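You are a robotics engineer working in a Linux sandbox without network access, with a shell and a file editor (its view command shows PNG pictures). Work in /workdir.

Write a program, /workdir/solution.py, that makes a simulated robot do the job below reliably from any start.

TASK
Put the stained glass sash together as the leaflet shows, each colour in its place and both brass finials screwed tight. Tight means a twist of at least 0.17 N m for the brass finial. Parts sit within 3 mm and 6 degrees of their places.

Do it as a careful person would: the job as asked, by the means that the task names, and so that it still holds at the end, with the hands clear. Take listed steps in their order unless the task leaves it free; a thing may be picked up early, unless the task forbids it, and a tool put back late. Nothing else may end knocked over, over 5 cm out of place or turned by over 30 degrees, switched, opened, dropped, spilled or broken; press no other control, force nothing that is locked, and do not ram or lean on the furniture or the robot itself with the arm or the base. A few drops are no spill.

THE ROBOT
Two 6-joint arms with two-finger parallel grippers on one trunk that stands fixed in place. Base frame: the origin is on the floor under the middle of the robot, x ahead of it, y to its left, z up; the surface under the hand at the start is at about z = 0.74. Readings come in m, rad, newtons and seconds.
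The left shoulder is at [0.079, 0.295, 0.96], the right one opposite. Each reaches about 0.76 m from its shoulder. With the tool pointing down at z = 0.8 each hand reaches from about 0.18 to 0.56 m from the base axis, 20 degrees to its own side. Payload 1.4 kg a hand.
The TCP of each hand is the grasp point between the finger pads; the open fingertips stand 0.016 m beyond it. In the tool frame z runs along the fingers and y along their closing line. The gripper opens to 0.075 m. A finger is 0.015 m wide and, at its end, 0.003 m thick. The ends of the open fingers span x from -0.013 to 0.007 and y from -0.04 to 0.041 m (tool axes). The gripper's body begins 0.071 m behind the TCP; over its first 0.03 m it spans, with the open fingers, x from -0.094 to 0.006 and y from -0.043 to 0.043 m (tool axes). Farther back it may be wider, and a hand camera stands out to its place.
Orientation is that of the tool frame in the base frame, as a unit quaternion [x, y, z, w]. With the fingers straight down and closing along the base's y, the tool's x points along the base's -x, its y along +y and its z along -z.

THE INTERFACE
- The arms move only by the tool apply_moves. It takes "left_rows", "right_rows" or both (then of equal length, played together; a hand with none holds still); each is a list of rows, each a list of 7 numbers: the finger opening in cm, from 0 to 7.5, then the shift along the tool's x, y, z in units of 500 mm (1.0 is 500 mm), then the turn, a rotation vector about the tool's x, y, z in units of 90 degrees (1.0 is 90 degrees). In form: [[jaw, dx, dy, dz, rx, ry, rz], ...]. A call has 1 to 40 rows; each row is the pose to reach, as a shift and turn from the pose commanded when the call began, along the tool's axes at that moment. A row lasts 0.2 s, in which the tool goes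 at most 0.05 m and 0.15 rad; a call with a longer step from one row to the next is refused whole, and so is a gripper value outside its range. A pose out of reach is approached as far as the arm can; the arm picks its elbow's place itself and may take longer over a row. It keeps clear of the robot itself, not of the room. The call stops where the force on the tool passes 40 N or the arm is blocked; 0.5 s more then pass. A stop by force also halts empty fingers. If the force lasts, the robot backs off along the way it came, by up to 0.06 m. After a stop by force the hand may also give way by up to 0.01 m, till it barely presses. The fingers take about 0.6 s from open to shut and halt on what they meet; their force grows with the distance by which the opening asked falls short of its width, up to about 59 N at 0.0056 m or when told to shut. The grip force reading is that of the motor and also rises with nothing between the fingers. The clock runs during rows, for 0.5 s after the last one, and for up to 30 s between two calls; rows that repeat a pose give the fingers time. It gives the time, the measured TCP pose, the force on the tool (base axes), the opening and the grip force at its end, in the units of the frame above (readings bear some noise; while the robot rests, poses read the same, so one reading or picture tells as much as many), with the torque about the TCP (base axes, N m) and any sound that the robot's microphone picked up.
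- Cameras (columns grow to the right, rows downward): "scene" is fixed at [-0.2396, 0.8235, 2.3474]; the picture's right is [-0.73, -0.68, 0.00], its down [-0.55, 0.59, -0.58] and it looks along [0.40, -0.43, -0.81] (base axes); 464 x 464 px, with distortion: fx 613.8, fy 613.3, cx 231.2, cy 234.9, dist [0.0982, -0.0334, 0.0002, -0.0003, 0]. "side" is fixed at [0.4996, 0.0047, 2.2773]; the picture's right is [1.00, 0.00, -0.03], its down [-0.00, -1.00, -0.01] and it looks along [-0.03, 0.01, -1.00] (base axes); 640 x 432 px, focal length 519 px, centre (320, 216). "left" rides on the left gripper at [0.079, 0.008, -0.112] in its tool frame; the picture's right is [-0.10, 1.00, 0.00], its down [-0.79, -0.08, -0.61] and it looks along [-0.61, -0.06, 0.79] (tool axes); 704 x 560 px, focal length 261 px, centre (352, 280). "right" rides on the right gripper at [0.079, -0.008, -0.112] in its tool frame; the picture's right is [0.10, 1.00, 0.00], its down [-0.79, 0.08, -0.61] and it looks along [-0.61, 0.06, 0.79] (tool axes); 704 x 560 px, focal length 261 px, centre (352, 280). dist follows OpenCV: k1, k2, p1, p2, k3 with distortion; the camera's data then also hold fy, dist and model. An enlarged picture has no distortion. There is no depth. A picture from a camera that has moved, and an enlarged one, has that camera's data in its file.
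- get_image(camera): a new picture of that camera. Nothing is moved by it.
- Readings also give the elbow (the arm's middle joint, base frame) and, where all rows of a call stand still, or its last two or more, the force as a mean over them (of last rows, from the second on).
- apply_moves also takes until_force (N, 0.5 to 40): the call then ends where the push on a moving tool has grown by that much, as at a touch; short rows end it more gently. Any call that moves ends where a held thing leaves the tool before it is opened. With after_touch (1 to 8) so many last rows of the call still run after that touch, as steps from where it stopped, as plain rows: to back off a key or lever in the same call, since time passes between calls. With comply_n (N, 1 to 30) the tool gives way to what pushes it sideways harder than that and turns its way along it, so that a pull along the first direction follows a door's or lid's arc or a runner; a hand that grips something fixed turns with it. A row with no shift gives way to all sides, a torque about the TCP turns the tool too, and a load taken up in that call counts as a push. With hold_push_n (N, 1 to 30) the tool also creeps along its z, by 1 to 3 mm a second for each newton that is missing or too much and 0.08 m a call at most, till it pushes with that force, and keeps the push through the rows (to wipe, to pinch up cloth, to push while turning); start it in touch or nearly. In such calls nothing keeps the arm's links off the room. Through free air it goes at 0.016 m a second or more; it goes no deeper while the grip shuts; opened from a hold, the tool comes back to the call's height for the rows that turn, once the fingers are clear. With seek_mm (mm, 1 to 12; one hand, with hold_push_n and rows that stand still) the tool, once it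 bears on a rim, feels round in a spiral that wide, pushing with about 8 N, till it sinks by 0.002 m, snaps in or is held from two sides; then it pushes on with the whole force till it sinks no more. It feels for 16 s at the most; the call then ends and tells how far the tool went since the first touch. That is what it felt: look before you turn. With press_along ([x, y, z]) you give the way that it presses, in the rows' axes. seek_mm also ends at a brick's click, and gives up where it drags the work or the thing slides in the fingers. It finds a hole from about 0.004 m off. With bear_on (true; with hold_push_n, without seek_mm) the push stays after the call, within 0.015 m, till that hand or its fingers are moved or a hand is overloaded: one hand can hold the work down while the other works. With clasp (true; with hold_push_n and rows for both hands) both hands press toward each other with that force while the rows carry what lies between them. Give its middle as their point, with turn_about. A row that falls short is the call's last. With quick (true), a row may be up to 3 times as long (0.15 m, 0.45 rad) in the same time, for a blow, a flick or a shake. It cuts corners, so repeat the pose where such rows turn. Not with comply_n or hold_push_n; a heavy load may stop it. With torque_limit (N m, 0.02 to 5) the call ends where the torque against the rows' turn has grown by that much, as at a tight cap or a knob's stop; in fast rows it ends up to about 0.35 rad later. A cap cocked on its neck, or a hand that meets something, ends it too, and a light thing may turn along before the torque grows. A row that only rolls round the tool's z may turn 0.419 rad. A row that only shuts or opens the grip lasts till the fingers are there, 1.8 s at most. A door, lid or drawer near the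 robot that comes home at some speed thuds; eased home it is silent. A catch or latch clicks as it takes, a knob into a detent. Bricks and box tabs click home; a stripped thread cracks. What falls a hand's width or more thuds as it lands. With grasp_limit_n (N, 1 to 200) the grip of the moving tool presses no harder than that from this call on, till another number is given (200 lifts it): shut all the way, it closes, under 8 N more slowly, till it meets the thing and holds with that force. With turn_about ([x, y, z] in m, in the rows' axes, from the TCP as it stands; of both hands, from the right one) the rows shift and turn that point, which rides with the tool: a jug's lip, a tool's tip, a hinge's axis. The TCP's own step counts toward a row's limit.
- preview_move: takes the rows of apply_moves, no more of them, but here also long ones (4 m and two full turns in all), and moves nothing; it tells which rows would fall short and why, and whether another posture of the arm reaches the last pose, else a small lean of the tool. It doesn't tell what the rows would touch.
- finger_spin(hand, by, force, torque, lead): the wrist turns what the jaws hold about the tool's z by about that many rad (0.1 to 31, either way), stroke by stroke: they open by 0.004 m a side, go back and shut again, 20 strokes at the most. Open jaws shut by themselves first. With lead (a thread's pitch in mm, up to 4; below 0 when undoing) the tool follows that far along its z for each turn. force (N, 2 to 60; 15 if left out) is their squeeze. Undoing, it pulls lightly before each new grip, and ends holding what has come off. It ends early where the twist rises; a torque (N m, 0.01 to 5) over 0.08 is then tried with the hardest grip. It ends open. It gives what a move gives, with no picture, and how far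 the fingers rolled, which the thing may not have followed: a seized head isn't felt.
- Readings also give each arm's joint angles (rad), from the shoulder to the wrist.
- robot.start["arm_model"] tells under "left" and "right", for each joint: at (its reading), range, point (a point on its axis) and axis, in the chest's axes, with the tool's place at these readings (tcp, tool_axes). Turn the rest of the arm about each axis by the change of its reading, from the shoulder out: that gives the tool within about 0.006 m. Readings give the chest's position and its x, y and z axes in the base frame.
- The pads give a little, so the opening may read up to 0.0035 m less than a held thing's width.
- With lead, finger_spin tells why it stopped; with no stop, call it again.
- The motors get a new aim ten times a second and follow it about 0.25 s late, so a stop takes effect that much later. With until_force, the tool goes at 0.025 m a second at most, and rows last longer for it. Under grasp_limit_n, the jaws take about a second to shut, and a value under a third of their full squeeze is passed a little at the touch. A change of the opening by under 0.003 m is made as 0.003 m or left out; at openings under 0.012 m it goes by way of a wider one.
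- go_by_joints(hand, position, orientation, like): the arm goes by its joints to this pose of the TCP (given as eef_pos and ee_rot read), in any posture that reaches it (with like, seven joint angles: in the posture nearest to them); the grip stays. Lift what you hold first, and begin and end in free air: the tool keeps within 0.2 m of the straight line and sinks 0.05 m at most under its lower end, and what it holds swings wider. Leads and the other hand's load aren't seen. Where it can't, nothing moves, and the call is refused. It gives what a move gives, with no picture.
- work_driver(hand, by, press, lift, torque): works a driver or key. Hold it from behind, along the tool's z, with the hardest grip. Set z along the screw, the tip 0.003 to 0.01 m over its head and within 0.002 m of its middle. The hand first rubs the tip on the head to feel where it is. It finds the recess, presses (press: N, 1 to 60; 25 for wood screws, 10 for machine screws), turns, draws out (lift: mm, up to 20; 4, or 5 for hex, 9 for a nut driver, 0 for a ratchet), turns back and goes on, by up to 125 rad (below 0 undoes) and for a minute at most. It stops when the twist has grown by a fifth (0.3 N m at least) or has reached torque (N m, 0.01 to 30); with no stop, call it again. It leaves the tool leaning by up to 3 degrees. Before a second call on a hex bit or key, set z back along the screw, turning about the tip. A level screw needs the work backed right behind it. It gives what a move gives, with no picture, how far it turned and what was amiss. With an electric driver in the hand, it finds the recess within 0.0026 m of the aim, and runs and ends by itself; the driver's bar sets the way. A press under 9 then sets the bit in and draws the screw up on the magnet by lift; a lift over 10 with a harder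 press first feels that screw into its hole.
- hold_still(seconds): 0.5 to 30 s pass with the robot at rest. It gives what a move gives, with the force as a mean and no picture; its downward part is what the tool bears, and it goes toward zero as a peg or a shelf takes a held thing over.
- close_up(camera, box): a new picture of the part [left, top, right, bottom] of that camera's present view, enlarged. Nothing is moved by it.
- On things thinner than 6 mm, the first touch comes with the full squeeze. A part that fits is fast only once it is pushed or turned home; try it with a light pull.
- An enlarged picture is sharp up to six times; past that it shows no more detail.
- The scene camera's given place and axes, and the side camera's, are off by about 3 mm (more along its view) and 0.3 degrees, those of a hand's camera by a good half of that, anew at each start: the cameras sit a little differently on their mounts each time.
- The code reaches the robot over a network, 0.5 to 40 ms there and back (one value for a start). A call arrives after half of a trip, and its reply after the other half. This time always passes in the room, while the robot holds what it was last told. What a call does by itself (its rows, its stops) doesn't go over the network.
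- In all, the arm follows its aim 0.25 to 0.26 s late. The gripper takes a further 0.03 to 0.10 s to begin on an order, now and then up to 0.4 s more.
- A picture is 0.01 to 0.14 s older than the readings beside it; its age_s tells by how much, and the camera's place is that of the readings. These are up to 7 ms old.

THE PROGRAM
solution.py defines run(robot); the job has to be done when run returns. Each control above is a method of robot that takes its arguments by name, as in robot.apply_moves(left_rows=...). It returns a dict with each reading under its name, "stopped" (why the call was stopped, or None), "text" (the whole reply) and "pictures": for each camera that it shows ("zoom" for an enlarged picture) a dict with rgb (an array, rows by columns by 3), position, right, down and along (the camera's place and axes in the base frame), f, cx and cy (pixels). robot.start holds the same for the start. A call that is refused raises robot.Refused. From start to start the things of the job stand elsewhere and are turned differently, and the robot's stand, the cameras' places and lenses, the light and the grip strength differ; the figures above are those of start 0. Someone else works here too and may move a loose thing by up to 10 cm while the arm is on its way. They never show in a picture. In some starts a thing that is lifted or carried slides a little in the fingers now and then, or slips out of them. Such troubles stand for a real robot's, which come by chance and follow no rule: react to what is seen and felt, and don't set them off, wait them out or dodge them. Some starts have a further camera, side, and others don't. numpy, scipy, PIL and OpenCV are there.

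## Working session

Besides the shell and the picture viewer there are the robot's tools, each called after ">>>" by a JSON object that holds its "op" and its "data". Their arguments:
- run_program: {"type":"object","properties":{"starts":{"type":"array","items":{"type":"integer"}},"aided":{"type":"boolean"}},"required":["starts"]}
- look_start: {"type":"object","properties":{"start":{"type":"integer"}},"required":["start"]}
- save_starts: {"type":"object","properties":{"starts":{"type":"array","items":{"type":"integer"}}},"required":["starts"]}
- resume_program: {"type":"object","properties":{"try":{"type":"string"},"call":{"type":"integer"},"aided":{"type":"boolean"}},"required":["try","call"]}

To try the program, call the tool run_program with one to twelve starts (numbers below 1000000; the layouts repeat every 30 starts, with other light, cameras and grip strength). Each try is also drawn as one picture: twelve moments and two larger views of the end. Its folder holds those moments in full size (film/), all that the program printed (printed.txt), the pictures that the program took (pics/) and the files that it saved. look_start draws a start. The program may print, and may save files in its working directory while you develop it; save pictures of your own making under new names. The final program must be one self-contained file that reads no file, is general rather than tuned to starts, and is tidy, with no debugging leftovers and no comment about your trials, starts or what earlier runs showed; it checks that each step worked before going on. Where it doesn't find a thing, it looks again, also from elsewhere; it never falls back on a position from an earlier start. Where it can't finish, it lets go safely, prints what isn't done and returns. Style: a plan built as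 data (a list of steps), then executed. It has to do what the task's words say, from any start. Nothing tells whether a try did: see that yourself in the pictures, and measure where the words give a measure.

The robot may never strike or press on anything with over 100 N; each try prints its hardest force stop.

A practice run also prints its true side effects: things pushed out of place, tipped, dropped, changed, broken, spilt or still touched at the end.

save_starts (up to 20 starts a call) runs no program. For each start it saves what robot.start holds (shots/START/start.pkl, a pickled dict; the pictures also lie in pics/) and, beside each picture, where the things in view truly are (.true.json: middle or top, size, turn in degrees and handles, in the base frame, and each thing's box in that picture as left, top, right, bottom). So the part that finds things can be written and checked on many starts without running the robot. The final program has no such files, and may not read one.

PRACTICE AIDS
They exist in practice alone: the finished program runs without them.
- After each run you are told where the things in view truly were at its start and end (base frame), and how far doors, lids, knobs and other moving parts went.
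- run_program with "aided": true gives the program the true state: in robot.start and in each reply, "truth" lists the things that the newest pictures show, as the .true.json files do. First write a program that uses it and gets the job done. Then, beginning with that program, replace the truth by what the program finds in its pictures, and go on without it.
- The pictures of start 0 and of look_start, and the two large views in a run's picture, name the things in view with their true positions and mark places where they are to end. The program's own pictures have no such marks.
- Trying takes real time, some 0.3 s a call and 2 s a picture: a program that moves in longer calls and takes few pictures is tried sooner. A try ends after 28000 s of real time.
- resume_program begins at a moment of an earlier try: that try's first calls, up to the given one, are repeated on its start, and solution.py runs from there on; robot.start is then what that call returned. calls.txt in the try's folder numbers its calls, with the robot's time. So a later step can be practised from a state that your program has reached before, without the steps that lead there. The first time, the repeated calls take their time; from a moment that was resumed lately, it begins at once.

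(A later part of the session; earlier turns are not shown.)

>>> {"op": "run_program", "data": {"starts": [425,404,409,441,445,447,407,418]}}

```text
start 425: the program ran to its end; ended at 446 s after 238 calls; force stops 0; side effects: none; picture: runs/042_start425/film.png
truly, at the start (base frame, m): sash frame middle [0.514, 0.012, 0.837], turned -82.0 degrees; upright bar middle [0.415, 0.455, 0.828], turned -87.0 degrees; upright bar middle [0.485, 0.459, 0.828], turned -87.0 degrees; blue pane middle [0.516, 0.297, 0.778], turned -80.0 degrees; red pane middle [0.571, -0.259, 0.778], turned -92.0 degrees; blue pane middle [0.451, -0.255, 0.778], turned -92.0 degrees; yellow pane middle [0.511, -0.257, 0.778], turned -92.0 degrees; green pane middle [0.635, 0.317, 0.778], turned -80.0 degrees; yellow pane middle [0.576, 0.307, 0.778], turned -80.0 degrees; cross bar middle [0.414, 0.032, 0.747], turned 81.0 degrees; cross bar middle [0.656, 0.133, 0.747], turned -7.0 degrees; cross bar middle [0.398, -0.107, 0.747], turned -71.0 degrees; head rail middle [0.319, 0.003, 0.75], turned -100.0 degrees; brass finial middle [0.32, 0.341, 0.752], turned -21.0 degrees; brass finial middle [0.381, -0.227, 0.752], turned -126.0 degrees; pane rack middle [0.511, -0.257, 0.75], turned -92.0 degrees
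truly, at the end (base frame, m): sash frame middle [0.328, -0.002, 0.837], turned -90.0 degrees; upright bar middle [0.328, -0.045, 0.831], turned 90.0 degrees; upright bar middle [0.485, 0.459, 0.828], turned -87.0 degrees; blue pane middle [0.483, 0.297, 0.778], turned -67.0 degrees; red pane middle [0.571, -0.259, 0.778], turned -92.0 degrees; blue pane middle [0.451, -0.255, 0.778], turned -92.0 degrees; yellow pane middle [0.511, -0.257, 0.778], turned -92.0 degrees; green pane middle [0.594, 0.343, 0.778], turned -67.0 degrees; yellow pane middle [0.538, 0.32, 0.778], turned -67.0 degrees; cross bar middle [0.414, 0.032, 0.747], turned 81.0 degrees; cross bar middle [0.417, 0.24, 0.747], turned -81.0 degrees; cross bar middle [0.42, -0.401, 0.747], turned -98.0 degrees; head rail middle [0.477, 0.56, 0.75], turned 7.0 degrees; brass finial middle [0.354, -0.518, 0.752], turned 67.0 degrees; brass finial middle [0.381, -0.227, 0.752], turned -126.0 degrees; pane rack middle [0.511, -0.257, 0.75], turned -92.0 degrees
done 3 of 19 troubles 0 []

start 404: the program ran to its end; ended at 325 s after 175 calls; force stops 0; side effects: none; picture: runs/042_start404/film.png
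truly, at the start (base frame, m): sash frame middle [0.567, 0.036, 0.837], turned -76.0 degrees; upright bar middle [0.362, 0.41, 0.828], turned -69.0 degrees; upright bar middle [0.428, 0.435, 0.828], turned -69.0 degrees; blue pane middle [0.52, 0.306, 0.778], turned -84.0 degrees; red pane middle [0.564, -0.227, 0.778], turned -76.0 degrees; blue pane middle [0.447, -0.257, 0.778], turned -76.0 degrees; yellow pane middle [0.506, -0.242, 0.778], turned -76.0 degrees; green pane middle [0.639, 0.32, 0.778], turned -84.0 degrees; yellow pane middle [0.58, 0.313, 0.778], turned -84.0 degrees; cross bar middle [0.431, -0.026, 0.747], turned -77.0 degrees; cross bar middle [0.32, -0.228, 0.747], turned -171.0 degrees; cross bar middle [0.445, 0.13, 0.747], turned 105.0 degrees; head rail middle [0.286, 0.306, 0.75], turned 90.0 degrees; brass finial middle [0.518, 0.457, 0.752], turned 107.0 degrees; brass finial middle [0.372, -0.335, 0.752], turned 46.0 degrees; mullion block middle [0.395, 0.423, 0.751], turned -69.0 degrees
truly, at the end (base frame, m): sash frame middle [0.351, -0.006, 0.837], turned -106.0 degrees; upright bar middle [0.34, -0.048, 0.831], turned -105.0 degrees; upright bar middle [0.427, 0.435, 0.828], turned -69.0 degrees; blue pane middle [0.483, 0.277, 0.778], turned -69.0 degrees; red pane middle [0.564, -0.227, 0.778], turned -76.0 degrees; blue pane middle [0.447, -0.257, 0.778], turned -76.0 degrees; yellow pane middle [0.506, -0.242, 0.778], turned -76.0 degrees; green pane middle [0.596, 0.32, 0.778], turned -69.0 degrees; yellow pane middle [0.54, 0.298, 0.778], turned -69.0 degrees; cross bar middle [0.45, -0.028, 0.747], turned -103.0 degrees; cross bar middle [0.419, -0.421, 0.747], turned -167.0 degrees; cross bar middle [0.499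, 0.121, 0.747], turned 103.0 degrees; head rail middle [0.286, 0.306, 0.75], turned 90.0 degrees; brass finial middle [0.432, -0.001, 0.752], turned -142.0 degrees; brass finial middle [0.372, -0.335, 0.752], turned 46.0 degrees; pane rack middle [0.506, -0.242, 0.75], turned -76.0 degrees
done 3 of 19 troubles 3 ["121:the cross bar isn't where it was"]

start 409: the program ran to its end; ended at 433 s after 224 calls; force stops 0; side effects: none; picture: runs/042_start409/film.png
truly, at the start (base frame, m): sash frame middle [0.479, 0.014, 0.837], turned -93.0 degrees; upright bar middle [0.323, 0.304, 0.828], turned -57.0 degrees; upright bar middle [0.382, 0.341, 0.828], turned -57.0 degrees; blue pane middle [0.47, 0.246, 0.778], turned -82.0 degrees; red pane middle [0.551, -0.29, 0.778], turned -87.0 degrees; blue pane middle [0.431, -0.296, 0.778], turned -87.0 degrees; yellow pane middle [0.491, -0.293, 0.778], turned -87.0 degrees; green pane middle [0.589, 0.262, 0.778], turned -82.0 degrees; yellow pane middle [0.53, 0.254, 0.778], turned -82.0 degrees; cross bar middle [0.563, -0.152, 0.747], turned 92.0 degrees; cross bar middle [0.381, -0.046, 0.747], turned -82.0 degrees; cross bar middle [0.251, -0.019, 0.747], turned -90.0 degrees; head rail middle [0.319, 0.019, 0.75], turned -84.0 degrees; brass finial middle [0.619, 0.36, 0.752], turned 106.0 degrees; brass finial middle [0.363, -0.195, 0.752], turned -41.0 degrees; mullion block middle [0.352, 0.323, 0.751], turned -57.0 degrees
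truly, at the end (base frame, m): sash frame middle [0.354, 0.047, 0.837], turned -80.0 degrees; upright bar middle [0.362, 0.004, 0.831], turned -80.0 degrees; upright bar middle [0.381, 0.341, 0.828], turned -57.0 degrees; blue pane middle [0.457, 0.245, 0.778], turned -82.0 degrees; red pane middle [0.551, -0.29, 0.778], turned -87.0 degrees; blue pane middle [0.431, -0.296, 0.778], turned -87.0 degrees; yellow pane middle [0.491, -0.293, 0.778], turned -87.0 degrees; green pane middle [0.576, 0.261, 0.778], turned -82.0 degrees; yellow pane middle [0.516, 0.253, 0.778], turned -82.0 degrees; cross bar middle [0.563, -0.152, 0.747], turned 92.0 degrees; cross bar middle [0.419, -0.419, 0.747], turned -149.0 degrees; cross bar middle [0.251, -0.019, 0.747], turned -90.0 degrees; head rail middle [0.401, 0.499, 0.75], turned -32.0 degrees; brass finial middle [0.284, -0.149, 0.752], turned 21.0 degrees; brass finial middle [0.354, -0.524, 0.752], turned 126.0 degrees; pane rack middle [0.516, 0.253, 0.75], turned -82.0 degrees
done 3 of 19 troubles 0 []

start 441: the program ran to its end; ended at 496 s after 246 calls; force stops 0; side effects: none; picture: runs/042_start441/film.png
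truly, at the start (base frame, m): sash frame middle [0.597, 0.034, 0.837], turned 145.0 degrees; upright bar middle [0.358, 0.386, 0.828], turned -74.0 degrees; upright bar middle [0.425, 0.405, 0.828], turned -74.0 degrees; blue pane middle [0.382, 0.243, 0.778], turned -88.0 degrees; red pane middle [0.487, -0.238, 0.778], turned -73.0 degrees; blue pane middle [0.372, -0.273, 0.778], turned -73.0 degrees; yellow pane middle [0.43, -0.256, 0.778], turned -73.0 degrees; green pane middle [0.502, 0.246, 0.778], turned -88.0 degrees; yellow pane middle [0.442, 0.245, 0.778], turned -88.0 degrees; cross bar middle [0.608, 0.253, 0.747], turned -97.0 degrees; cross bar middle [0.382, 0.153, 0.747], turned 33.0 degrees; cross bar middle [0.319, -0.132, 0.747], turned 88.0 degrees; head rail middle [0.275, 0.091, 0.75], turned 95.0 degrees; brass finial middle [0.251, 0.29, 0.752], turned 169.0 degrees; brass finial middle [0.583, -0.312, 0.752], turned 178.0 degrees; mullion block middle [0.391, 0.395, 0.751], turned -74.0 degrees
truly, at the end (base frame, m): sash frame middle [0.377, 0.001, 0.837], turned 90.0 degrees; upright bar middle [0.377, -0.043, 0.831], turned -90.0 degrees; upright bar middle [0.425, 0.405, 0.828], turned -74.0 degrees; blue pane middle [0.382, 0.243, 0.778], turned -88.0 degrees; red pane middle [0.487, -0.238, 0.778], turned -73.0 degrees; blue pane middle [0.372, -0.273, 0.778], turned -73.0 degrees; yellow pane middle [0.43, -0.256, 0.778], turned -73.0 degrees; green pane middle [0.502, 0.246, 0.778], turned -88.0 degrees; yellow pane middle [0.442, 0.245, 0.778], turned -88.0 degrees; cross bar middle [0.28, -0.038, 0.747], turned -100.0 degrees; cross bar middle [0.339, 0.501, 0.747], turned 60.0 degrees; cross bar middle [0.4, -0.439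, 0.747], turned 49.0 degrees; head rail middle [0.42, -0.558, 0.75], turned -7.0 degrees; brass finial middle [0.251, 0.29, 0.752], turned 169.0 degrees; brass finial middle [0.583, -0.312, 0.752], turned 178.0 degrees; pane rack middle [0.43, -0.256, 0.75], turned -73.0 degrees
done 3 of 19 troubles 0 []

start 445: the program ran to its end; ended at 481 s after 271 calls; force stops 0; side effects: none; picture: runs/042_start445/film.png
truly, at the start (base frame, m): sash frame middle [0.593, 0.028, 0.837], turned -67.0 degrees; upright bar middle [0.385, 0.441, 0.828], turned -106.0 degrees; upright bar middle [0.452, 0.422, 0.828], turned -106.0 degrees; blue pane middle [0.412, 0.313, 0.778], turned -93.0 degrees; red pane middle [0.57, -0.294, 0.778], turned -122.0 degrees; blue pane middle [0.468, -0.231, 0.778], turned -122.0 degrees; yellow pane middle [0.519, -0.262, 0.778], turned -122.0 degrees; green pane middle [0.532, 0.307, 0.778], turned -93.0 degrees; yellow pane middle [0.472, 0.31, 0.778], turned -93.0 degrees; cross bar middle [0.435, 0.11, 0.747], turned 0.0 degrees; cross bar middle [0.33, 0.192, 0.747], turned 3.0 degrees; cross bar middle [0.443, -0.093, 0.747], turned 79.0 degrees; head rail middle [0.318, -0.076, 0.75], turned -90.0 degrees; brass finial middle [0.646, 0.403, 0.752], turned 8.0 degrees; brass finial middle [0.384, -0.185, 0.752], turned -169.0 degrees; pane rack middle [0.472, 0.31, 0.75], turned -93.0 degrees
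truly, at the end (base frame, m): sash frame middle [0.326, 0.001, 0.837], turned -90.0 degrees; upright bar middle [0.384, 0.441, 0.828], turned -106.0 degrees; upright bar middle [0.326, -0.043, 0.831], turned 90.0 degrees; blue pane middle [0.412, 0.313, 0.778], turned -93.0 degrees; red pane middle [0.57, -0.294, 0.778], turned -122.0 degrees; blue pane middle [0.468, -0.231, 0.778], turned -122.0 degrees; yellow pane middle [0.519, -0.262, 0.778], turned -122.0 degrees; green pane middle [0.532, 0.307, 0.778], turned -93.0 degrees; yellow pane middle [0.472, 0.31, 0.778], turned -93.0 degrees; cross bar middle [0.438, 0.122, 0.747], turned -60.0 degrees; cross bar middle [0.417, -0.4, 0.747], turned -98.0 degrees; cross bar middle [0.438, -0.12, 0.747], turned -133.0 degrees; head rail middle [0.461, 0.539, 0.75], turned -17.0 degrees; brass finial middle [0.42, 0.032, 0.752], turned -152.0 degrees; brass finial middle [0.351, -0.242, 0.752], turned 118.0 degrees; pane rack middle [0.519, -0.262, 0.75], turned -122.0 degrees
done 3 of 19 troubles 0 []

start 447: the program ran to its end; ended at 465 s after 260 calls; force stops 0; side effects: none; picture: runs/042_start447/film.png
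truly, at the start (base frame, m): sash frame middle [0.616, 0.167, 0.837], turned -14.0 degrees; upright bar middle [0.439, 0.519, 0.828], turned -82.0 degrees; upright bar middle [0.508, 0.529, 0.828], turned -82.0 degrees; blue pane middle [0.359, 0.369, 0.778], turned -81.0 degrees; red pane middle [0.557, -0.209, 0.778], turned -92.0 degrees; blue pane middle [0.437, -0.205, 0.778], turned -92.0 degrees; yellow pane middle [0.497, -0.207, 0.778], turned -92.0 degrees; green pane middle [0.477, 0.387, 0.778], turned -81.0 degrees; yellow pane middle [0.418, 0.378, 0.778], turned -81.0 degrees; cross bar middle [0.533, 0.003, 0.747], turned -153.0 degrees; cross bar middle [0.347, 0.253, 0.747], turned 164.0 degrees; cross bar middle [0.43, 0.033, 0.747], turned 169.0 degrees; head rail middle [0.332, 0.039, 0.75], turned -93.0 degrees; brass finial middle [0.565, 0.414, 0.752], turned 85.0 degrees; brass finial middle [0.686, -0.042, 0.752], turned -60.0 degrees; pane rack middle [0.418, 0.378, 0.75], turned -81.0 degrees
truly, at the end (base frame, m): sash frame middle [0.325, 0.0, 0.837], turned 90.0 degrees; upright bar middle [0.326, -0.044, 0.831], turned 90.0 degrees; upright bar middle [0.507, 0.529, 0.828], turned -82.0 degrees; blue pane middle [0.359, 0.369, 0.778], turned -81.0 degrees; red pane middle [0.557, -0.209, 0.778], turned -92.0 degrees; blue pane middle [0.437, -0.205, 0.778], turned -92.0 degrees; yellow pane middle [0.497, -0.207, 0.778], turned -92.0 degrees; green pane middle [0.477, 0.387, 0.778], turned -81.0 degrees; yellow pane middle [0.418, 0.378, 0.778], turned -81.0 degrees; cross bar middle [0.533, 0.003, 0.747], turned -153.0 degrees; cross bar middle [0.317, 0.56, 0.747], turned -39.0 degrees; cross bar middle [0.421, -0.34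, 0.747], turned -96.0 degrees; head rail middle [0.479, -0.439, 0.75], turned -166.0 degrees; brass finial middle [0.427, -0.104, 0.752], turned -116.0 degrees; brass finial middle [0.436, 0.054, 0.752], turned 164.0 degrees; pane rack middle [0.497, -0.207, 0.75], turned -92.0 degrees
done 3 of 19 troubles 0 []

start 407: the program ran to its end; ended at 561 s after 315 calls; force stops 0; side effects: none; picture: runs/042_start407/film.png
truly, at the start (base frame, m): sash frame middle [0.48, 0.0, 0.837], turned -90.0 degrees; upright bar middle [0.279, 0.266, 0.828], turned -60.0 degrees; upright bar middle [0.339, 0.302, 0.828], turned -60.0 degrees; blue pane middle [0.435, 0.281, 0.778], turned -105.0 degrees; red pane middle [0.416, -0.267, 0.778], turned -77.0 degrees; blue pane middle [0.299, -0.295, 0.778], turned -77.0 degrees; yellow pane middle [0.358, -0.281, 0.778], turned -77.0 degrees; green pane middle [0.551, 0.25, 0.778], turned -105.0 degrees; yellow pane middle [0.493, 0.266, 0.778], turned -105.0 degrees; cross bar middle [0.41, -0.016, 0.747], turned 77.0 degrees; cross bar middle [0.555, -0.099, 0.747], turned 89.0 degrees; cross bar middle [0.547, 0.011, 0.747], turned 92.0 degrees; head rail middle [0.311, -0.038, 0.75], turned 86.0 degrees; brass finial middle [0.665, 0.017, 0.752], turned -167.0 degrees; brass finial middle [0.401, -0.176, 0.752], turned -130.0 degrees; pane rack middle [0.358, -0.281, 0.75], turned -77.0 degrees
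truly, at the end (base frame, m): sash frame middle [0.328, 0.012, 0.837], turned -100.0 degrees; upright bar middle [0.321, -0.031, 0.831], turned -100.0 degrees; upright bar middle [0.339, 0.302, 0.828], turned -60.0 degrees; blue pane middle [0.435, 0.281, 0.778], turned -105.0 degrees; red pane middle [0.416, -0.267, 0.778], turned -77.0 degrees; blue pane middle [0.299, -0.295, 0.778], turned -77.0 degrees; yellow pane middle [0.358, -0.281, 0.778], turned -77.0 degrees; green pane middle [0.551, 0.25, 0.778], turned -105.0 degrees; yellow pane middle [0.493, 0.266, 0.778], turned -105.0 degrees; cross bar middle [0.421, -0.38, 0.747], turned 23.0 degrees; cross bar middle [0.555, -0.099, 0.747], turned 89.0 degrees; cross bar middle [0.406, 0.424, 0.747], turned -149.0 degrees; head rail middle [0.419, -0.461, 0.75], turned 27.0 degrees; brass finial middle [0.765, 0.019, 0.75], turned 74.0 degrees; brass finial middle [0.401, -0.176, 0.752], turned -130.0 degrees; pane rack middle [0.358, -0.281, 0.75], turned -77.0 degrees
done 3 of 19 troubles 3 ['274:not found: finial']

start 418: the program ran to its end; ended at 552 s after 289 calls; force stops 0; side effects: none; picture: runs/042_start418/film.png
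truly, at the start (base frame, m): sash frame middle [0.485, 0.071, 0.837], turned -95.0 degrees; upright bar middle [0.342, 0.418, 0.828], turned -98.0 degrees; upright bar middle [0.411, 0.409, 0.828], turned -98.0 degrees; blue pane middle [0.465, 0.309, 0.778], turned -94.0 degrees; red pane middle [0.538, -0.162, 0.778], turned -69.0 degrees; blue pane middle [0.425, -0.204, 0.778], turned -69.0 degrees; yellow pane middle [0.482, -0.183, 0.778], turned -69.0 degrees; green pane middle [0.584, 0.301, 0.778], turned -94.0 degrees; yellow pane middle [0.524, 0.305, 0.778], turned -94.0 degrees; cross bar middle [0.625, -0.029, 0.747], turned 112.0 degrees; cross bar middle [0.342, -0.022, 0.747], turned 164.0 degrees; cross bar middle [0.324, -0.14, 0.747], turned -154.0 degrees; head rail middle [0.356, 0.198, 0.75], turned -94.0 degrees; brass finial middle [0.7, 0.231, 0.752], turned -179.0 degrees; brass finial middle [0.64, 0.043, 0.752], turned -4.0 degrees; mullion block middle [0.377, 0.414, 0.751], turned -98.0 degrees
truly, at the end (base frame, m): sash frame middle [0.34, 0.1, 0.837], turned -90.0 degrees; upright bar middle [0.342, 0.418, 0.828], turned -98.0 degrees; upright bar middle [0.34, 0.057, 0.831], turned 90.0 degrees; blue pane middle [0.454, 0.297, 0.778], turned -94.0 degrees; red pane middle [0.46, -0.108, 0.778], turned -70.0 degrees; blue pane middle [0.347, -0.149, 0.778], turned -70.0 degrees; yellow pane middle [0.403, -0.128, 0.778], turned -70.0 degrees; green pane middle [0.574, 0.289, 0.778], turned -94.0 degrees; yellow pane middle [0.514, 0.293, 0.778], turned -94.0 degrees; cross bar middle [0.34, 0.54, 0.747], turned -178.0 degrees; cross bar middle [0.459, 0.521, 0.747], turned -147.0 degrees; cross bar middle [0.398, -0.338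, 0.747], turned -154.0 degrees; head rail middle [0.48, -0.48, 0.75], turned -169.0 degrees; brass finial middle [0.7, 0.231, 0.752], turned -179.0 degrees; brass finial middle [0.328, -0.288, 0.752], turned 35.0 degrees; pane rack middle [0.403, -0.129, 0.75], turned -70.0 degrees
done 3 of 19 troubles 0 []
```

```bash
cd /workdir; ls; grep -e PLANTED -e FREE -e '###' runs/042_start*/log.txt | cut -c1-220 | head -60
```

```text
__pycache__
bak_src_0345
bak_src_038
bak_src_040
bak_src_0630
bak_src_0830
bak_src_0930
bak_src_1145
bak_src_1320
bak_src_1500
bak_src_1540
dev
final_038.py
pics
runs
scratch
shots
solution.py
src
start0
runs/042_start404/log.txt:[45 87s w234] ### Couldn't bring the frame and the parts in reach yet: the cross bar isn't where it was.
runs/042_start404/log.txt:[98 173s w321] PLANTED finial [ 0.02 -0.01]
runs/042_start404/log.txt:[112 205s w367] ### Couldn't bring the frame and the parts in reach yet: the frame isn't where it was.
runs/042_start404/log.txt:[121 246s w420] ### Couldn't bring the frame and the parts in reach yet: the cross bar isn't where it was.
runs/042_start407/log.txt:[96 151s w303] PLANTED cross bar [0.12 0.  ]
runs/042_start407/log.txt:[112 185s w343] FREE [ 0.04 -0.08  1.    0.75]
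runs/042_start407/log.txt:[154 278s w454] FREED
runs/042_start407/log.txt:[175 312s w495] ### Couldn't bring the frame and the parts in reach yet: the finial isn't where it was.
runs/042_start407/log.txt:[224 413s w648] ### Couldn't bring the frame and the parts in reach yet: the finial isn't where it was.
runs/042_start407/log.txt:[274 493s w744] ### Couldn't bring the frame and the parts in reach yet: not found: finial.
runs/042_start409/log.txt:[109 192s w315] PLANTED finial [-0.13  0.02]
runs/042_start409/log.txt:[124 227s w361] FREE [-0.07 -0.01  1.    0.75]
runs/042_start409/log.txt:[164 332s w511] FREED
runs/042_start418/log.txt:[152 245s w372] PLANTED cross bar [-0.05  0.03]
runs/042_start418/log.txt:[172 286s w423] FREE [0.   0.28 0.96 0.75]
runs/042_start418/log.txt:[212 423s w613] FREED
runs/042_start425/log.txt:[113 179s w295] PLANTED finial [0.06 0.01]
runs/042_start425/log.txt:[130 220s w350] FREE [0.1  0.1  0.99 0.76]
runs/042_start425/log.txt:[169 333s w496] FREED
runs/042_start441/log.txt:[128 211s w364] PLANTED cross bar [ 0.08 -0.02]
runs/042_start441/log.txt:[144 251s w409] FREE [-0.   -0.28  0.96  0.75]
runs/042_start441/log.txt:[181 394s w633] FREED
runs/042_start445/log.txt:[149 246s w386] PLANTED cross bar [ 0.06 -0.  ]
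runs/042_start445/log.txt:[168 285s w437] FREE [ 0.05 -0.11  0.99  0.75]
runs/042_start445/log.txt:[210 374s w542] FREED
runs/042_start447/log.txt:[110 185s w317] PLANTED cross bar [-0.03  0.01]
runs/042_start447/log.txt:[125 221s w364] FREE [-0.08  0.03  1.    0.75]
runs/042_start447/log.txt:[169 317s w484] FREED
```

```bash
cd /workdir; wc -l src/*.py
```

```text
   156 src/a_geometry.py
   175 src/b_shapes.py
   261 src/c_model.py
   223 src/d_arm.py
   189 src/e_scene.py
   215 src/f_search.py
    95 src/g_grasps.py
   183 src/h_hands.py
   509 src/i_plan.py
   149 src/j_survey.py
   278 src/k_work.py
   198 src/l_main.py
  2631 total
```

```bash
cd /workdir; cat src/l_main.py src/j_survey.py
```

```text
# ---------------------------------------------------------------------------------------------------------------------
# The job: its tasks, what is done when one of them fails, and the plan.

Task = namedtuple("Task", "words action arguments")
ATTEMPTS = 12


class Builder(Worker):
    def __init__(self, robot):
        super().__init__(robot)
        self.site, self.stand, self.seated = np.eye(4), np.eye(4), {}

    def open_steps(self):
        return [step for step in STEPS if step not in self.seated or self.seated[step].carrier is not self.frame]

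    def frame_leans(self):
        return self.frame.pose()[2, 3] > TABLE_Z + 4 * MM

    def free_frame(self):
        """Takes a frame that leans on something back to where it last stood level, and looks which part has strayed."""
        way = self.planner.heavy_move(self.frame, self.stand, self.scene.poses())
        if not way:
            raise Trouble("the frame leans on something")
        self.carry(way)
        for part in [body for body in self.scene.bodies if body.kind in RESTS and not body.carrier]:
            self.refind(part, [(None, part.relative())])
        self.look_round(0, True)

    def prepare(self):
        """Brings the frame to where the hands reach its seats, and the parts to where they can be taken. Where a rough grasp
        leaves a thing isn't known beforehand, so the rest is then planned anew."""
        for _ in range(8):
            if self.frame_leans():
                self.free_frame()
            self.stand = at_rest("frame", self.frame.pose())
            self.site, moves = self.planner.best_preparation(self.open_steps(), self.site)
            for move in moves:
                if move.holder:
                    self.transfer(move, SHELVING)
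                else:
                    self.carry(move)
                if move.grasp.rough or self.frame_leans():
                    break
            else:
                return

    def fetch(self, step):
        """The way to take a step's part and set it in; where there is none, things are moved first. Only then may
        a like part from another holder take its place."""
        for prepared, gap in enumerate(LEAST_GAPS):
            standing, self.planner.least_gap = self.scene.poses(), gap
            parts = [part for other, part in self.planner.jobs(self.open_steps(), standing) if other.kind == step.kind]
            way = first_of(self.planner.fitting(step, part, standing) for part in parts if prepared or part.carrier is parts[0].carrier)
            if way:
                return way
            self.prepare()
        raise Trouble(f"no hand can bring the {step.kind} to its seat")

    def sits(self, step):
        T = inverse(seat_of(step)) @ self.seated[step].relative()
        return np.linalg.norm(T[:2, 3]) < 2.5 * MM and T[2, 3] < 2.5 * MM and T[2, 2] > np.cos(5 * DEG)

    def install(self, step):
        """Sets a part into the frame and sees that it sits there. One that was left stuck is drawn out and set in again."""
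        if step in self.open_steps():
            way = self.fetch(step)
            self.seated[step] = way.body
        else:
            part = self.seated[step]
            self.locate([part], self.watch_any(part), leeway=1.5)
            way = not self.sits(step) and self.planner.fitting(step, part, self.scene.poses())
        if way:
            self.transfer(way, step)
        if not self.sits(step):
            raise Trouble(f"the {step.kind} doesn't sit in its place")

    def tighten(self, step):
        self.screw(step, self.seated[step])

    def put_back(self, body):
        """Brings a rack or the block back to where it stood, in stages if need be."""
        home = self.origins[body][1]
        x, y, yaw = grid(*[np.arange(-0.03, 0.031, 0.006)] * 2, (0, -0.2, 0.2)).T
        order = np.argsort(np.hypot(x, y) + 0.03 * np.abs(yaw))
        goals = (home @ shift(np.column_stack([x, y, 0 * x])) @ turn(Z, yaw))[order[np.hypot(x, y)[order] < 0.031]]
        for gap in LEAST_GAPS:
            away, standing, self.planner.least_gap = as_twist(inverse(home) @ body.pose()), self.scene.poses(), gap
            if np.linalg.norm(away[:3]) < 0.04 and abs(away[5]) < 24 * DEG:
                return
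            way = self.planner.carrying(body, standing, goals) or self.planner.carrying(body, standing, between(home, body.pose(), 8)[:5])
            if way:
                self.carry(way)
        raise Trouble(f"the {body} isn't back in its place")

    def tidy(self):
        for body in self.scene.all("rack") + self.scene.all("block"):
            if body in self.origins:
                self.put_back(body)
        for arm in self.arms:
            self.travel(arm, REST)

    def put_away(self, arm, body):
        """Gets rid of what a hand holds: back into its holder, or onto the table."""
        holder, local = self.whereabouts[body][-1]
        if body.kind in LEVEL_LOADS:
            return self.set_down(arm, at_rest(body.kind, body.pose()) @ inverse(body.relative()), arm.width + 16 * MM)
        self.extract(arm, body)
        if holder:
            try:
                return self.insert(Fitting(SHELVING, arm, body, holder, local))
            except Lost:
                self.extract(arm, body)
        places = self.planner.free_places(body, rest_of(body.kind, local) if not holder else np.eye(4), [self.scene.poses()])
        tools = np.vstack([local[None][:not holder], places[:300]]) @ inverse(body.relative())
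        q = arm.solve(shift([[[0, 0, 0]], [[0, 0, 0.02]]]) @ tools, margin=0.5)
        for k in np.flatnonzero(~np.isnan(q).any(axis=(0, 2))):
            if hand_gaps(arm, q[:, k], arm.width + 16 * MM, self.scene.poses([body]), 3 * MM).min() > 0:
                self.travel(arm, q[1, k])
                return self.set_down(arm, tools[k], arm.width + 16 * MM)
        raise Trouble(f"there is no place to put the {body}")

    def refind(self, body, places):
        """Looks for a body in the places where it may be, and failing that all over the table."""
        for carrier, local in places:
            body.put(carrier, local, doubt(1, 1) * bool(carrier))
            eyes = self.watch_any(body)
            try:
                if eyes:
                    return self.locate([body], eyes, leeway=1.5, needed=PROVEN / SEEN_WELL)
            except Lost:
                pass
        self.lose(body)

    def recover(self, trouble):
        """Empties and frees the hands, and finds again what has been moved or dropped."""
        lost = {}
        if isinstance(trouble, Lost) and not isinstance(trouble.body.carrier, Arm):
            lost = {body: [(body.carrier, body.relative())] for body in (trouble.body.carrier, trouble.body) if body}
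        for arm in self.arms:
            body = self.scene.held(arm)
            if body:
                if body.kind != "rack":
                    arm.grip(0)
                if arm.width > EMPTY:
                    self.put_away(arm, body)
                    continue
                arm.burden, lost[body] = [], self.whereabouts.pop(body)
                body.put(*lost[body][-1], doubt(1, 1))
            if hand_gaps(arm, arm.q[None], 0, self.scene.poses())[0] < 0.012:
                arm.grip(max(arm.jaw, arm.width + 10 * MM * (arm.jaw == 0)))
                self.withdraw(arm, way_out(arm.pose()))
        for body, places in lost.items():
            if body in self.scene.bodies:
                self.refind(body, places)
        self.look_round(0, True)

    def achieve(self, task):
        """Tries a task, and again after each failure has been dealt with. Tells whether it got done."""
        trouble = None
        for attempt in range(ATTEMPTS):
            try:
                if trouble:
                    self.recover(trouble)
                self.planner.variety = min(0.4 * attempt, 1.5)
                task.action(self, *task.arguments)
                return True
            except (Trouble, ValueError, IndexError) as failure:
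                trouble = failure
                print(f"Couldn't {task.words} yet: {trouble}.")
        return False

    def give_up(self):
        """Lets go of what is still held and clears the hands, as far as that can be done safely."""
        self.missing = []
        self.achieve(Task("empty the hands", Builder.recover, [None]))
        self.achieve(PLAN[-1])


PLAN = [
    Task("find the parts", Builder.survey, []),
    Task("bring the frame and the parts in reach", Builder.prepare, []),
    *[Task(f"set in the {step.kind} at {step.x} mm", Builder.install, [step]) for step in STEPS if step.kind != "finial"],
    *[Task(f"{words} the finial at {step.x} mm", action, [step]) for step in STEPS if step.kind == "finial"
      for words, action in (("put on", Builder.install), ("tighten", Builder.tighten))],
    Task("put the racks back and clear the hands", Builder.tidy, []),
]


def run(robot):
    builder = Builder(robot)
    for number, task in enumerate(PLAN):
        if not builder.achieve(task):
            builder.give_up()
            print("Not done:", "; ".join(task.words for task in PLAN[number:]))
            return
    print("The sash is put together and both finials are tight.")


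# ---------------------------------------------------------------------------------------------------------------------
# Finding the things on the table.

THINGS = ["frame", "rack", "rack", "block", "head rail"] + 3 * ["cross bar"] + 2 * ["finial"]
LOOKOUTS = np.array([[0.1, -0.3, 1.7, 1.5, np.pi / 2, 0], [0.6, 0, 1.45, 1.5, np.pi / 2, 0], [-0.1, 0.45, 1, 1.5, np.pi / 2, -0.5],
                     [-0.75, 0.3, 1.1, 1.5, np.pi / 2, -0.9], [0.9, 0.4, 1.05, 1.5, np.pi / 2, -0.5],
                     [-0.3, 0.5, 0.95, 1.5, np.pi / 2, 0.6], [0.3, 0.5, 0.95, 1.5, np.pi / 2, 0.4],
                     [-0.35, 0.05, 1.35, 1.5, np.pi / 2, -0.2]])
LIKELY, PROVEN = 0.35, 0.38
BOXES = set(RESTS) - {"finial"}


class Surveyor(Hands):
    def __init__(self, robot):
        super().__init__(robot)
        self.groups, self.missing, self.marks, self.random = [], [], [], np.random.default_rng(0)
        for kind in THINGS:
            base = Body(self.scene.filter, kind, None, np.eye(4), doubt(0, 0))
            self.groups.append([base] + [Body(self.scene.filter, name, base, local, doubt([1, 0.4, 0.2], [1.2, 0.4, 1]))
                                         for name, local in CONTENTS.get(kind, [])])
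        self.blank, self.lookouts = self.scene.save(), LOOKOUTS

    def lose(self, body):
        """Takes a body out of the scene, with all that it carries, to be searched for."""
        group = [body] + [other for other in self.scene.bodies if other.carrier is body]
        self.scene.bodies = [other for other in self.scene.bodies if other not in group]
        self.missing.append(group)

    def overview(self, arm):
        """A whole view from a hand's camera, fitted to the known bodies, and the materials of its pixels; None if it doesn't fit."""
        view, before = self.picture(arm.camera), self.scene.save()
        if arm.camera.table_colour is None:
            arm.camera.table_colour = table_colour(view)
        supports = fit(self.scene, [view], self.scene.bodies)
        if supports and np.median(list(supports.values())) < PROVEN:
            self.scene.restore(before)
            return view, None
        labels = materials_in(view)
        self.marks.append(at_points(view, labels, SPOTS, UNKNOWN))
        trusted = np.array(self.marks[min(2, len(self.marks) // 3):])
        self.scene.table = ConvexHull(largest_patch((trusted == TABLE).any(axis=0))[:, :2]).equations
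        return view, labels

    def adopt(self, group, views, guesses, needed):
        """Adds a group to the scene if, from one of the guesses (a pose and its doubt), enough of its edges are found."""
        scene, base, before, results = self.scene, group[0], self.scene.save(), []
        for guess in guesses:
            base.put(None, *guess)
            base.jog(60, 12)
            for pane in group[1:] if base.kind == "rack" else []:
                pane.kind = glass_of(views[-1], materials_in(views[-1]), pane.pose())
            scene.bodies += group
            supports = fit(scene, views, group, within=min(0.012, base.shape.radius / 12))
            results.append((min(supports.get(base, 0), np.mean([supports.get(body, 0) for body in group])), scene.save()))
            scene.restore(before)
        share, after = max(results, key=lambda result: result[0])
        if share > needed:
            scene.restore(after)
            self.missing.remove(group)
        return share > needed

    def prove(self, template, view, T, fallen):
        """Looks closely whether a group rests at a likely pose. A fallen part has to fit better, as it may lean a little instead."""
        scene, group, kind = self.scene, template.group, template.group[0].kind
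        inner, may_lean = apply(T, np.vstack([points for _, points in template.inner])), fallen and kind in BOXES
        if not in_sight(scene, view, inner) or may_lean and gaps(inner[None], 0, scene.poses())[0] < -1 * MM:
            return False
        close = self.picture(view.camera, apply(T, template.corners))
        if template.radius < 0.05:
            labels, rests = materials_in(close), RESTS[kind] if fallen else [template.rest]
            guesses = [Template(group, rest).refined(scene, close, labels, T) @ rest for rest in rests]
        else:
            guesses = T @ turn(Z, [0, np.pi][:1 + (kind == "upright")]) @ template.rest
        guesses = [(at_rest(kind, guess), doubt(0, 0)) for guess in guesses]
        proven = self.adopt(group, [view, close], guesses, PROVEN + 0.12 * may_lean)
        if proven and kind == "finial":
            with contextlib.suppress(Lost):
                self.locate(group, [view.camera.carrier])
        return proven

    def hunt(self, group, view, labels):
        """For a part that may stand or lean anyhow: where a stray patch could be it, both cameras look there. Tells whether they did."""
        scene, (part,), patch = self.scene, group, stray_patch(self.scene, view, labels, group[0].shape.material)
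        if len(patch) < 100:
            return False
        sightings = [sighting(scene, view, labels, part.shape.material, patch)]
        T, score = covering_pose(scene, sightings, part.shape, self.random)
        if score < LIKELY:
            return False
        part.put(None, T)
        scene.bodies.append(part)
        try:
            eyes = self.watch_any(part)
        finally:
            scene.bodies.remove(part)
        overviews = [(view, labels) for view, labels in map(self.overview, eyes) if labels is not None]
        sightings += [sighting(scene, view, labels, part.shape.material, view.project(corners(part))[0]) for view, labels in overviews]
        T, score = covering_pose(scene, sightings, part.shape, self.random)
        if overviews and score > LIKELY:
            views = [self.picture(view.camera, apply(T, part.shape.box)) for view, _ in overviews]
            self.adopt(group, views, [(guess, doubt(4, 5)) for guess in look_alikes(part.kind, T)], PROVEN)
        return True

    def look_for_missing(self, arm, fallen):
        """Searches a hand's view for what is missing; what has fallen may lie in any way."""
        view, labels = self.overview(arm)
        if labels is None:
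            return
        absent = set()
        for group in list(self.missing):
            kind = group[0].kind
            for rest in RESTS.get(kind, [np.eye(4)])[:None if fallen else 1] if kind not in absent else []:
                template = Template(group, rest)
                found = template.search(self.scene, view, labels) if template.radius > 0.05 or self.scene.bodies else []
                if any(score > LIKELY and self.prove(template, view, T, fallen) for score, T in found):
                    break
            else:
                absent.add(kind)
        for group in self.missing if fallen else []:
            if group[0].kind in BOXES and self.hunt(group, view, labels):
                break

    def look_round(self, least, fallen):
        """Looks from one place after another till nothing is missing."""
        for number, (posture, arm) in enumerate(itertools.product(self.lookouts, self.arms)):
            if number >= least and not self.missing:
                return
            self.travel(arm, posture)
            self.look_for_missing(arm, fallen)
        if self.missing:
            self.lookouts = LOOKOUTS + self.random.uniform(-1, 1, LOOKOUTS.shape) * [0.2, 0.05, 0.1, 0, 0.15, 0.5]
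            raise Trouble("not found: " + ", ".join(group[0].kind for group in self.missing))

    def survey(self):
        """Finds the table, the things on it and the leaflet's stand, which hides a patch of the table."""
        self.scene.restore(self.blank)
        self.missing, self.marks, self.scene.table = list(self.groups), [], None
        self.look_round(8, False)
        marks = np.array(self.marks[2:])
        patch = largest_patch((marks == PAPER).any(axis=0) & (marks != TABLE).all(axis=0) & (self.scene.inside_table(SPOTS) > 0))
        if len(patch) > 50:
            hull = ConvexHull(patch[:, :2])
            front = np.argmin(np.ptp(patch[hull.simplices, 1], axis=1) * hull.equations[:, 0])
            yaw = np.arctan2(hull.equations[front, 0], -hull.equations[front, 1])
            T = shift(patch[hull.simplices[front, 0]]) @ turn(Z, yaw)
            x, y, _ = apply(inverse(T), patch).T
            self.scene.add("leaflet", None, T @ shift((x[y < 0.04].min() + x[y < 0.04].max()) / 2 * X), doubt(0, 0))
```

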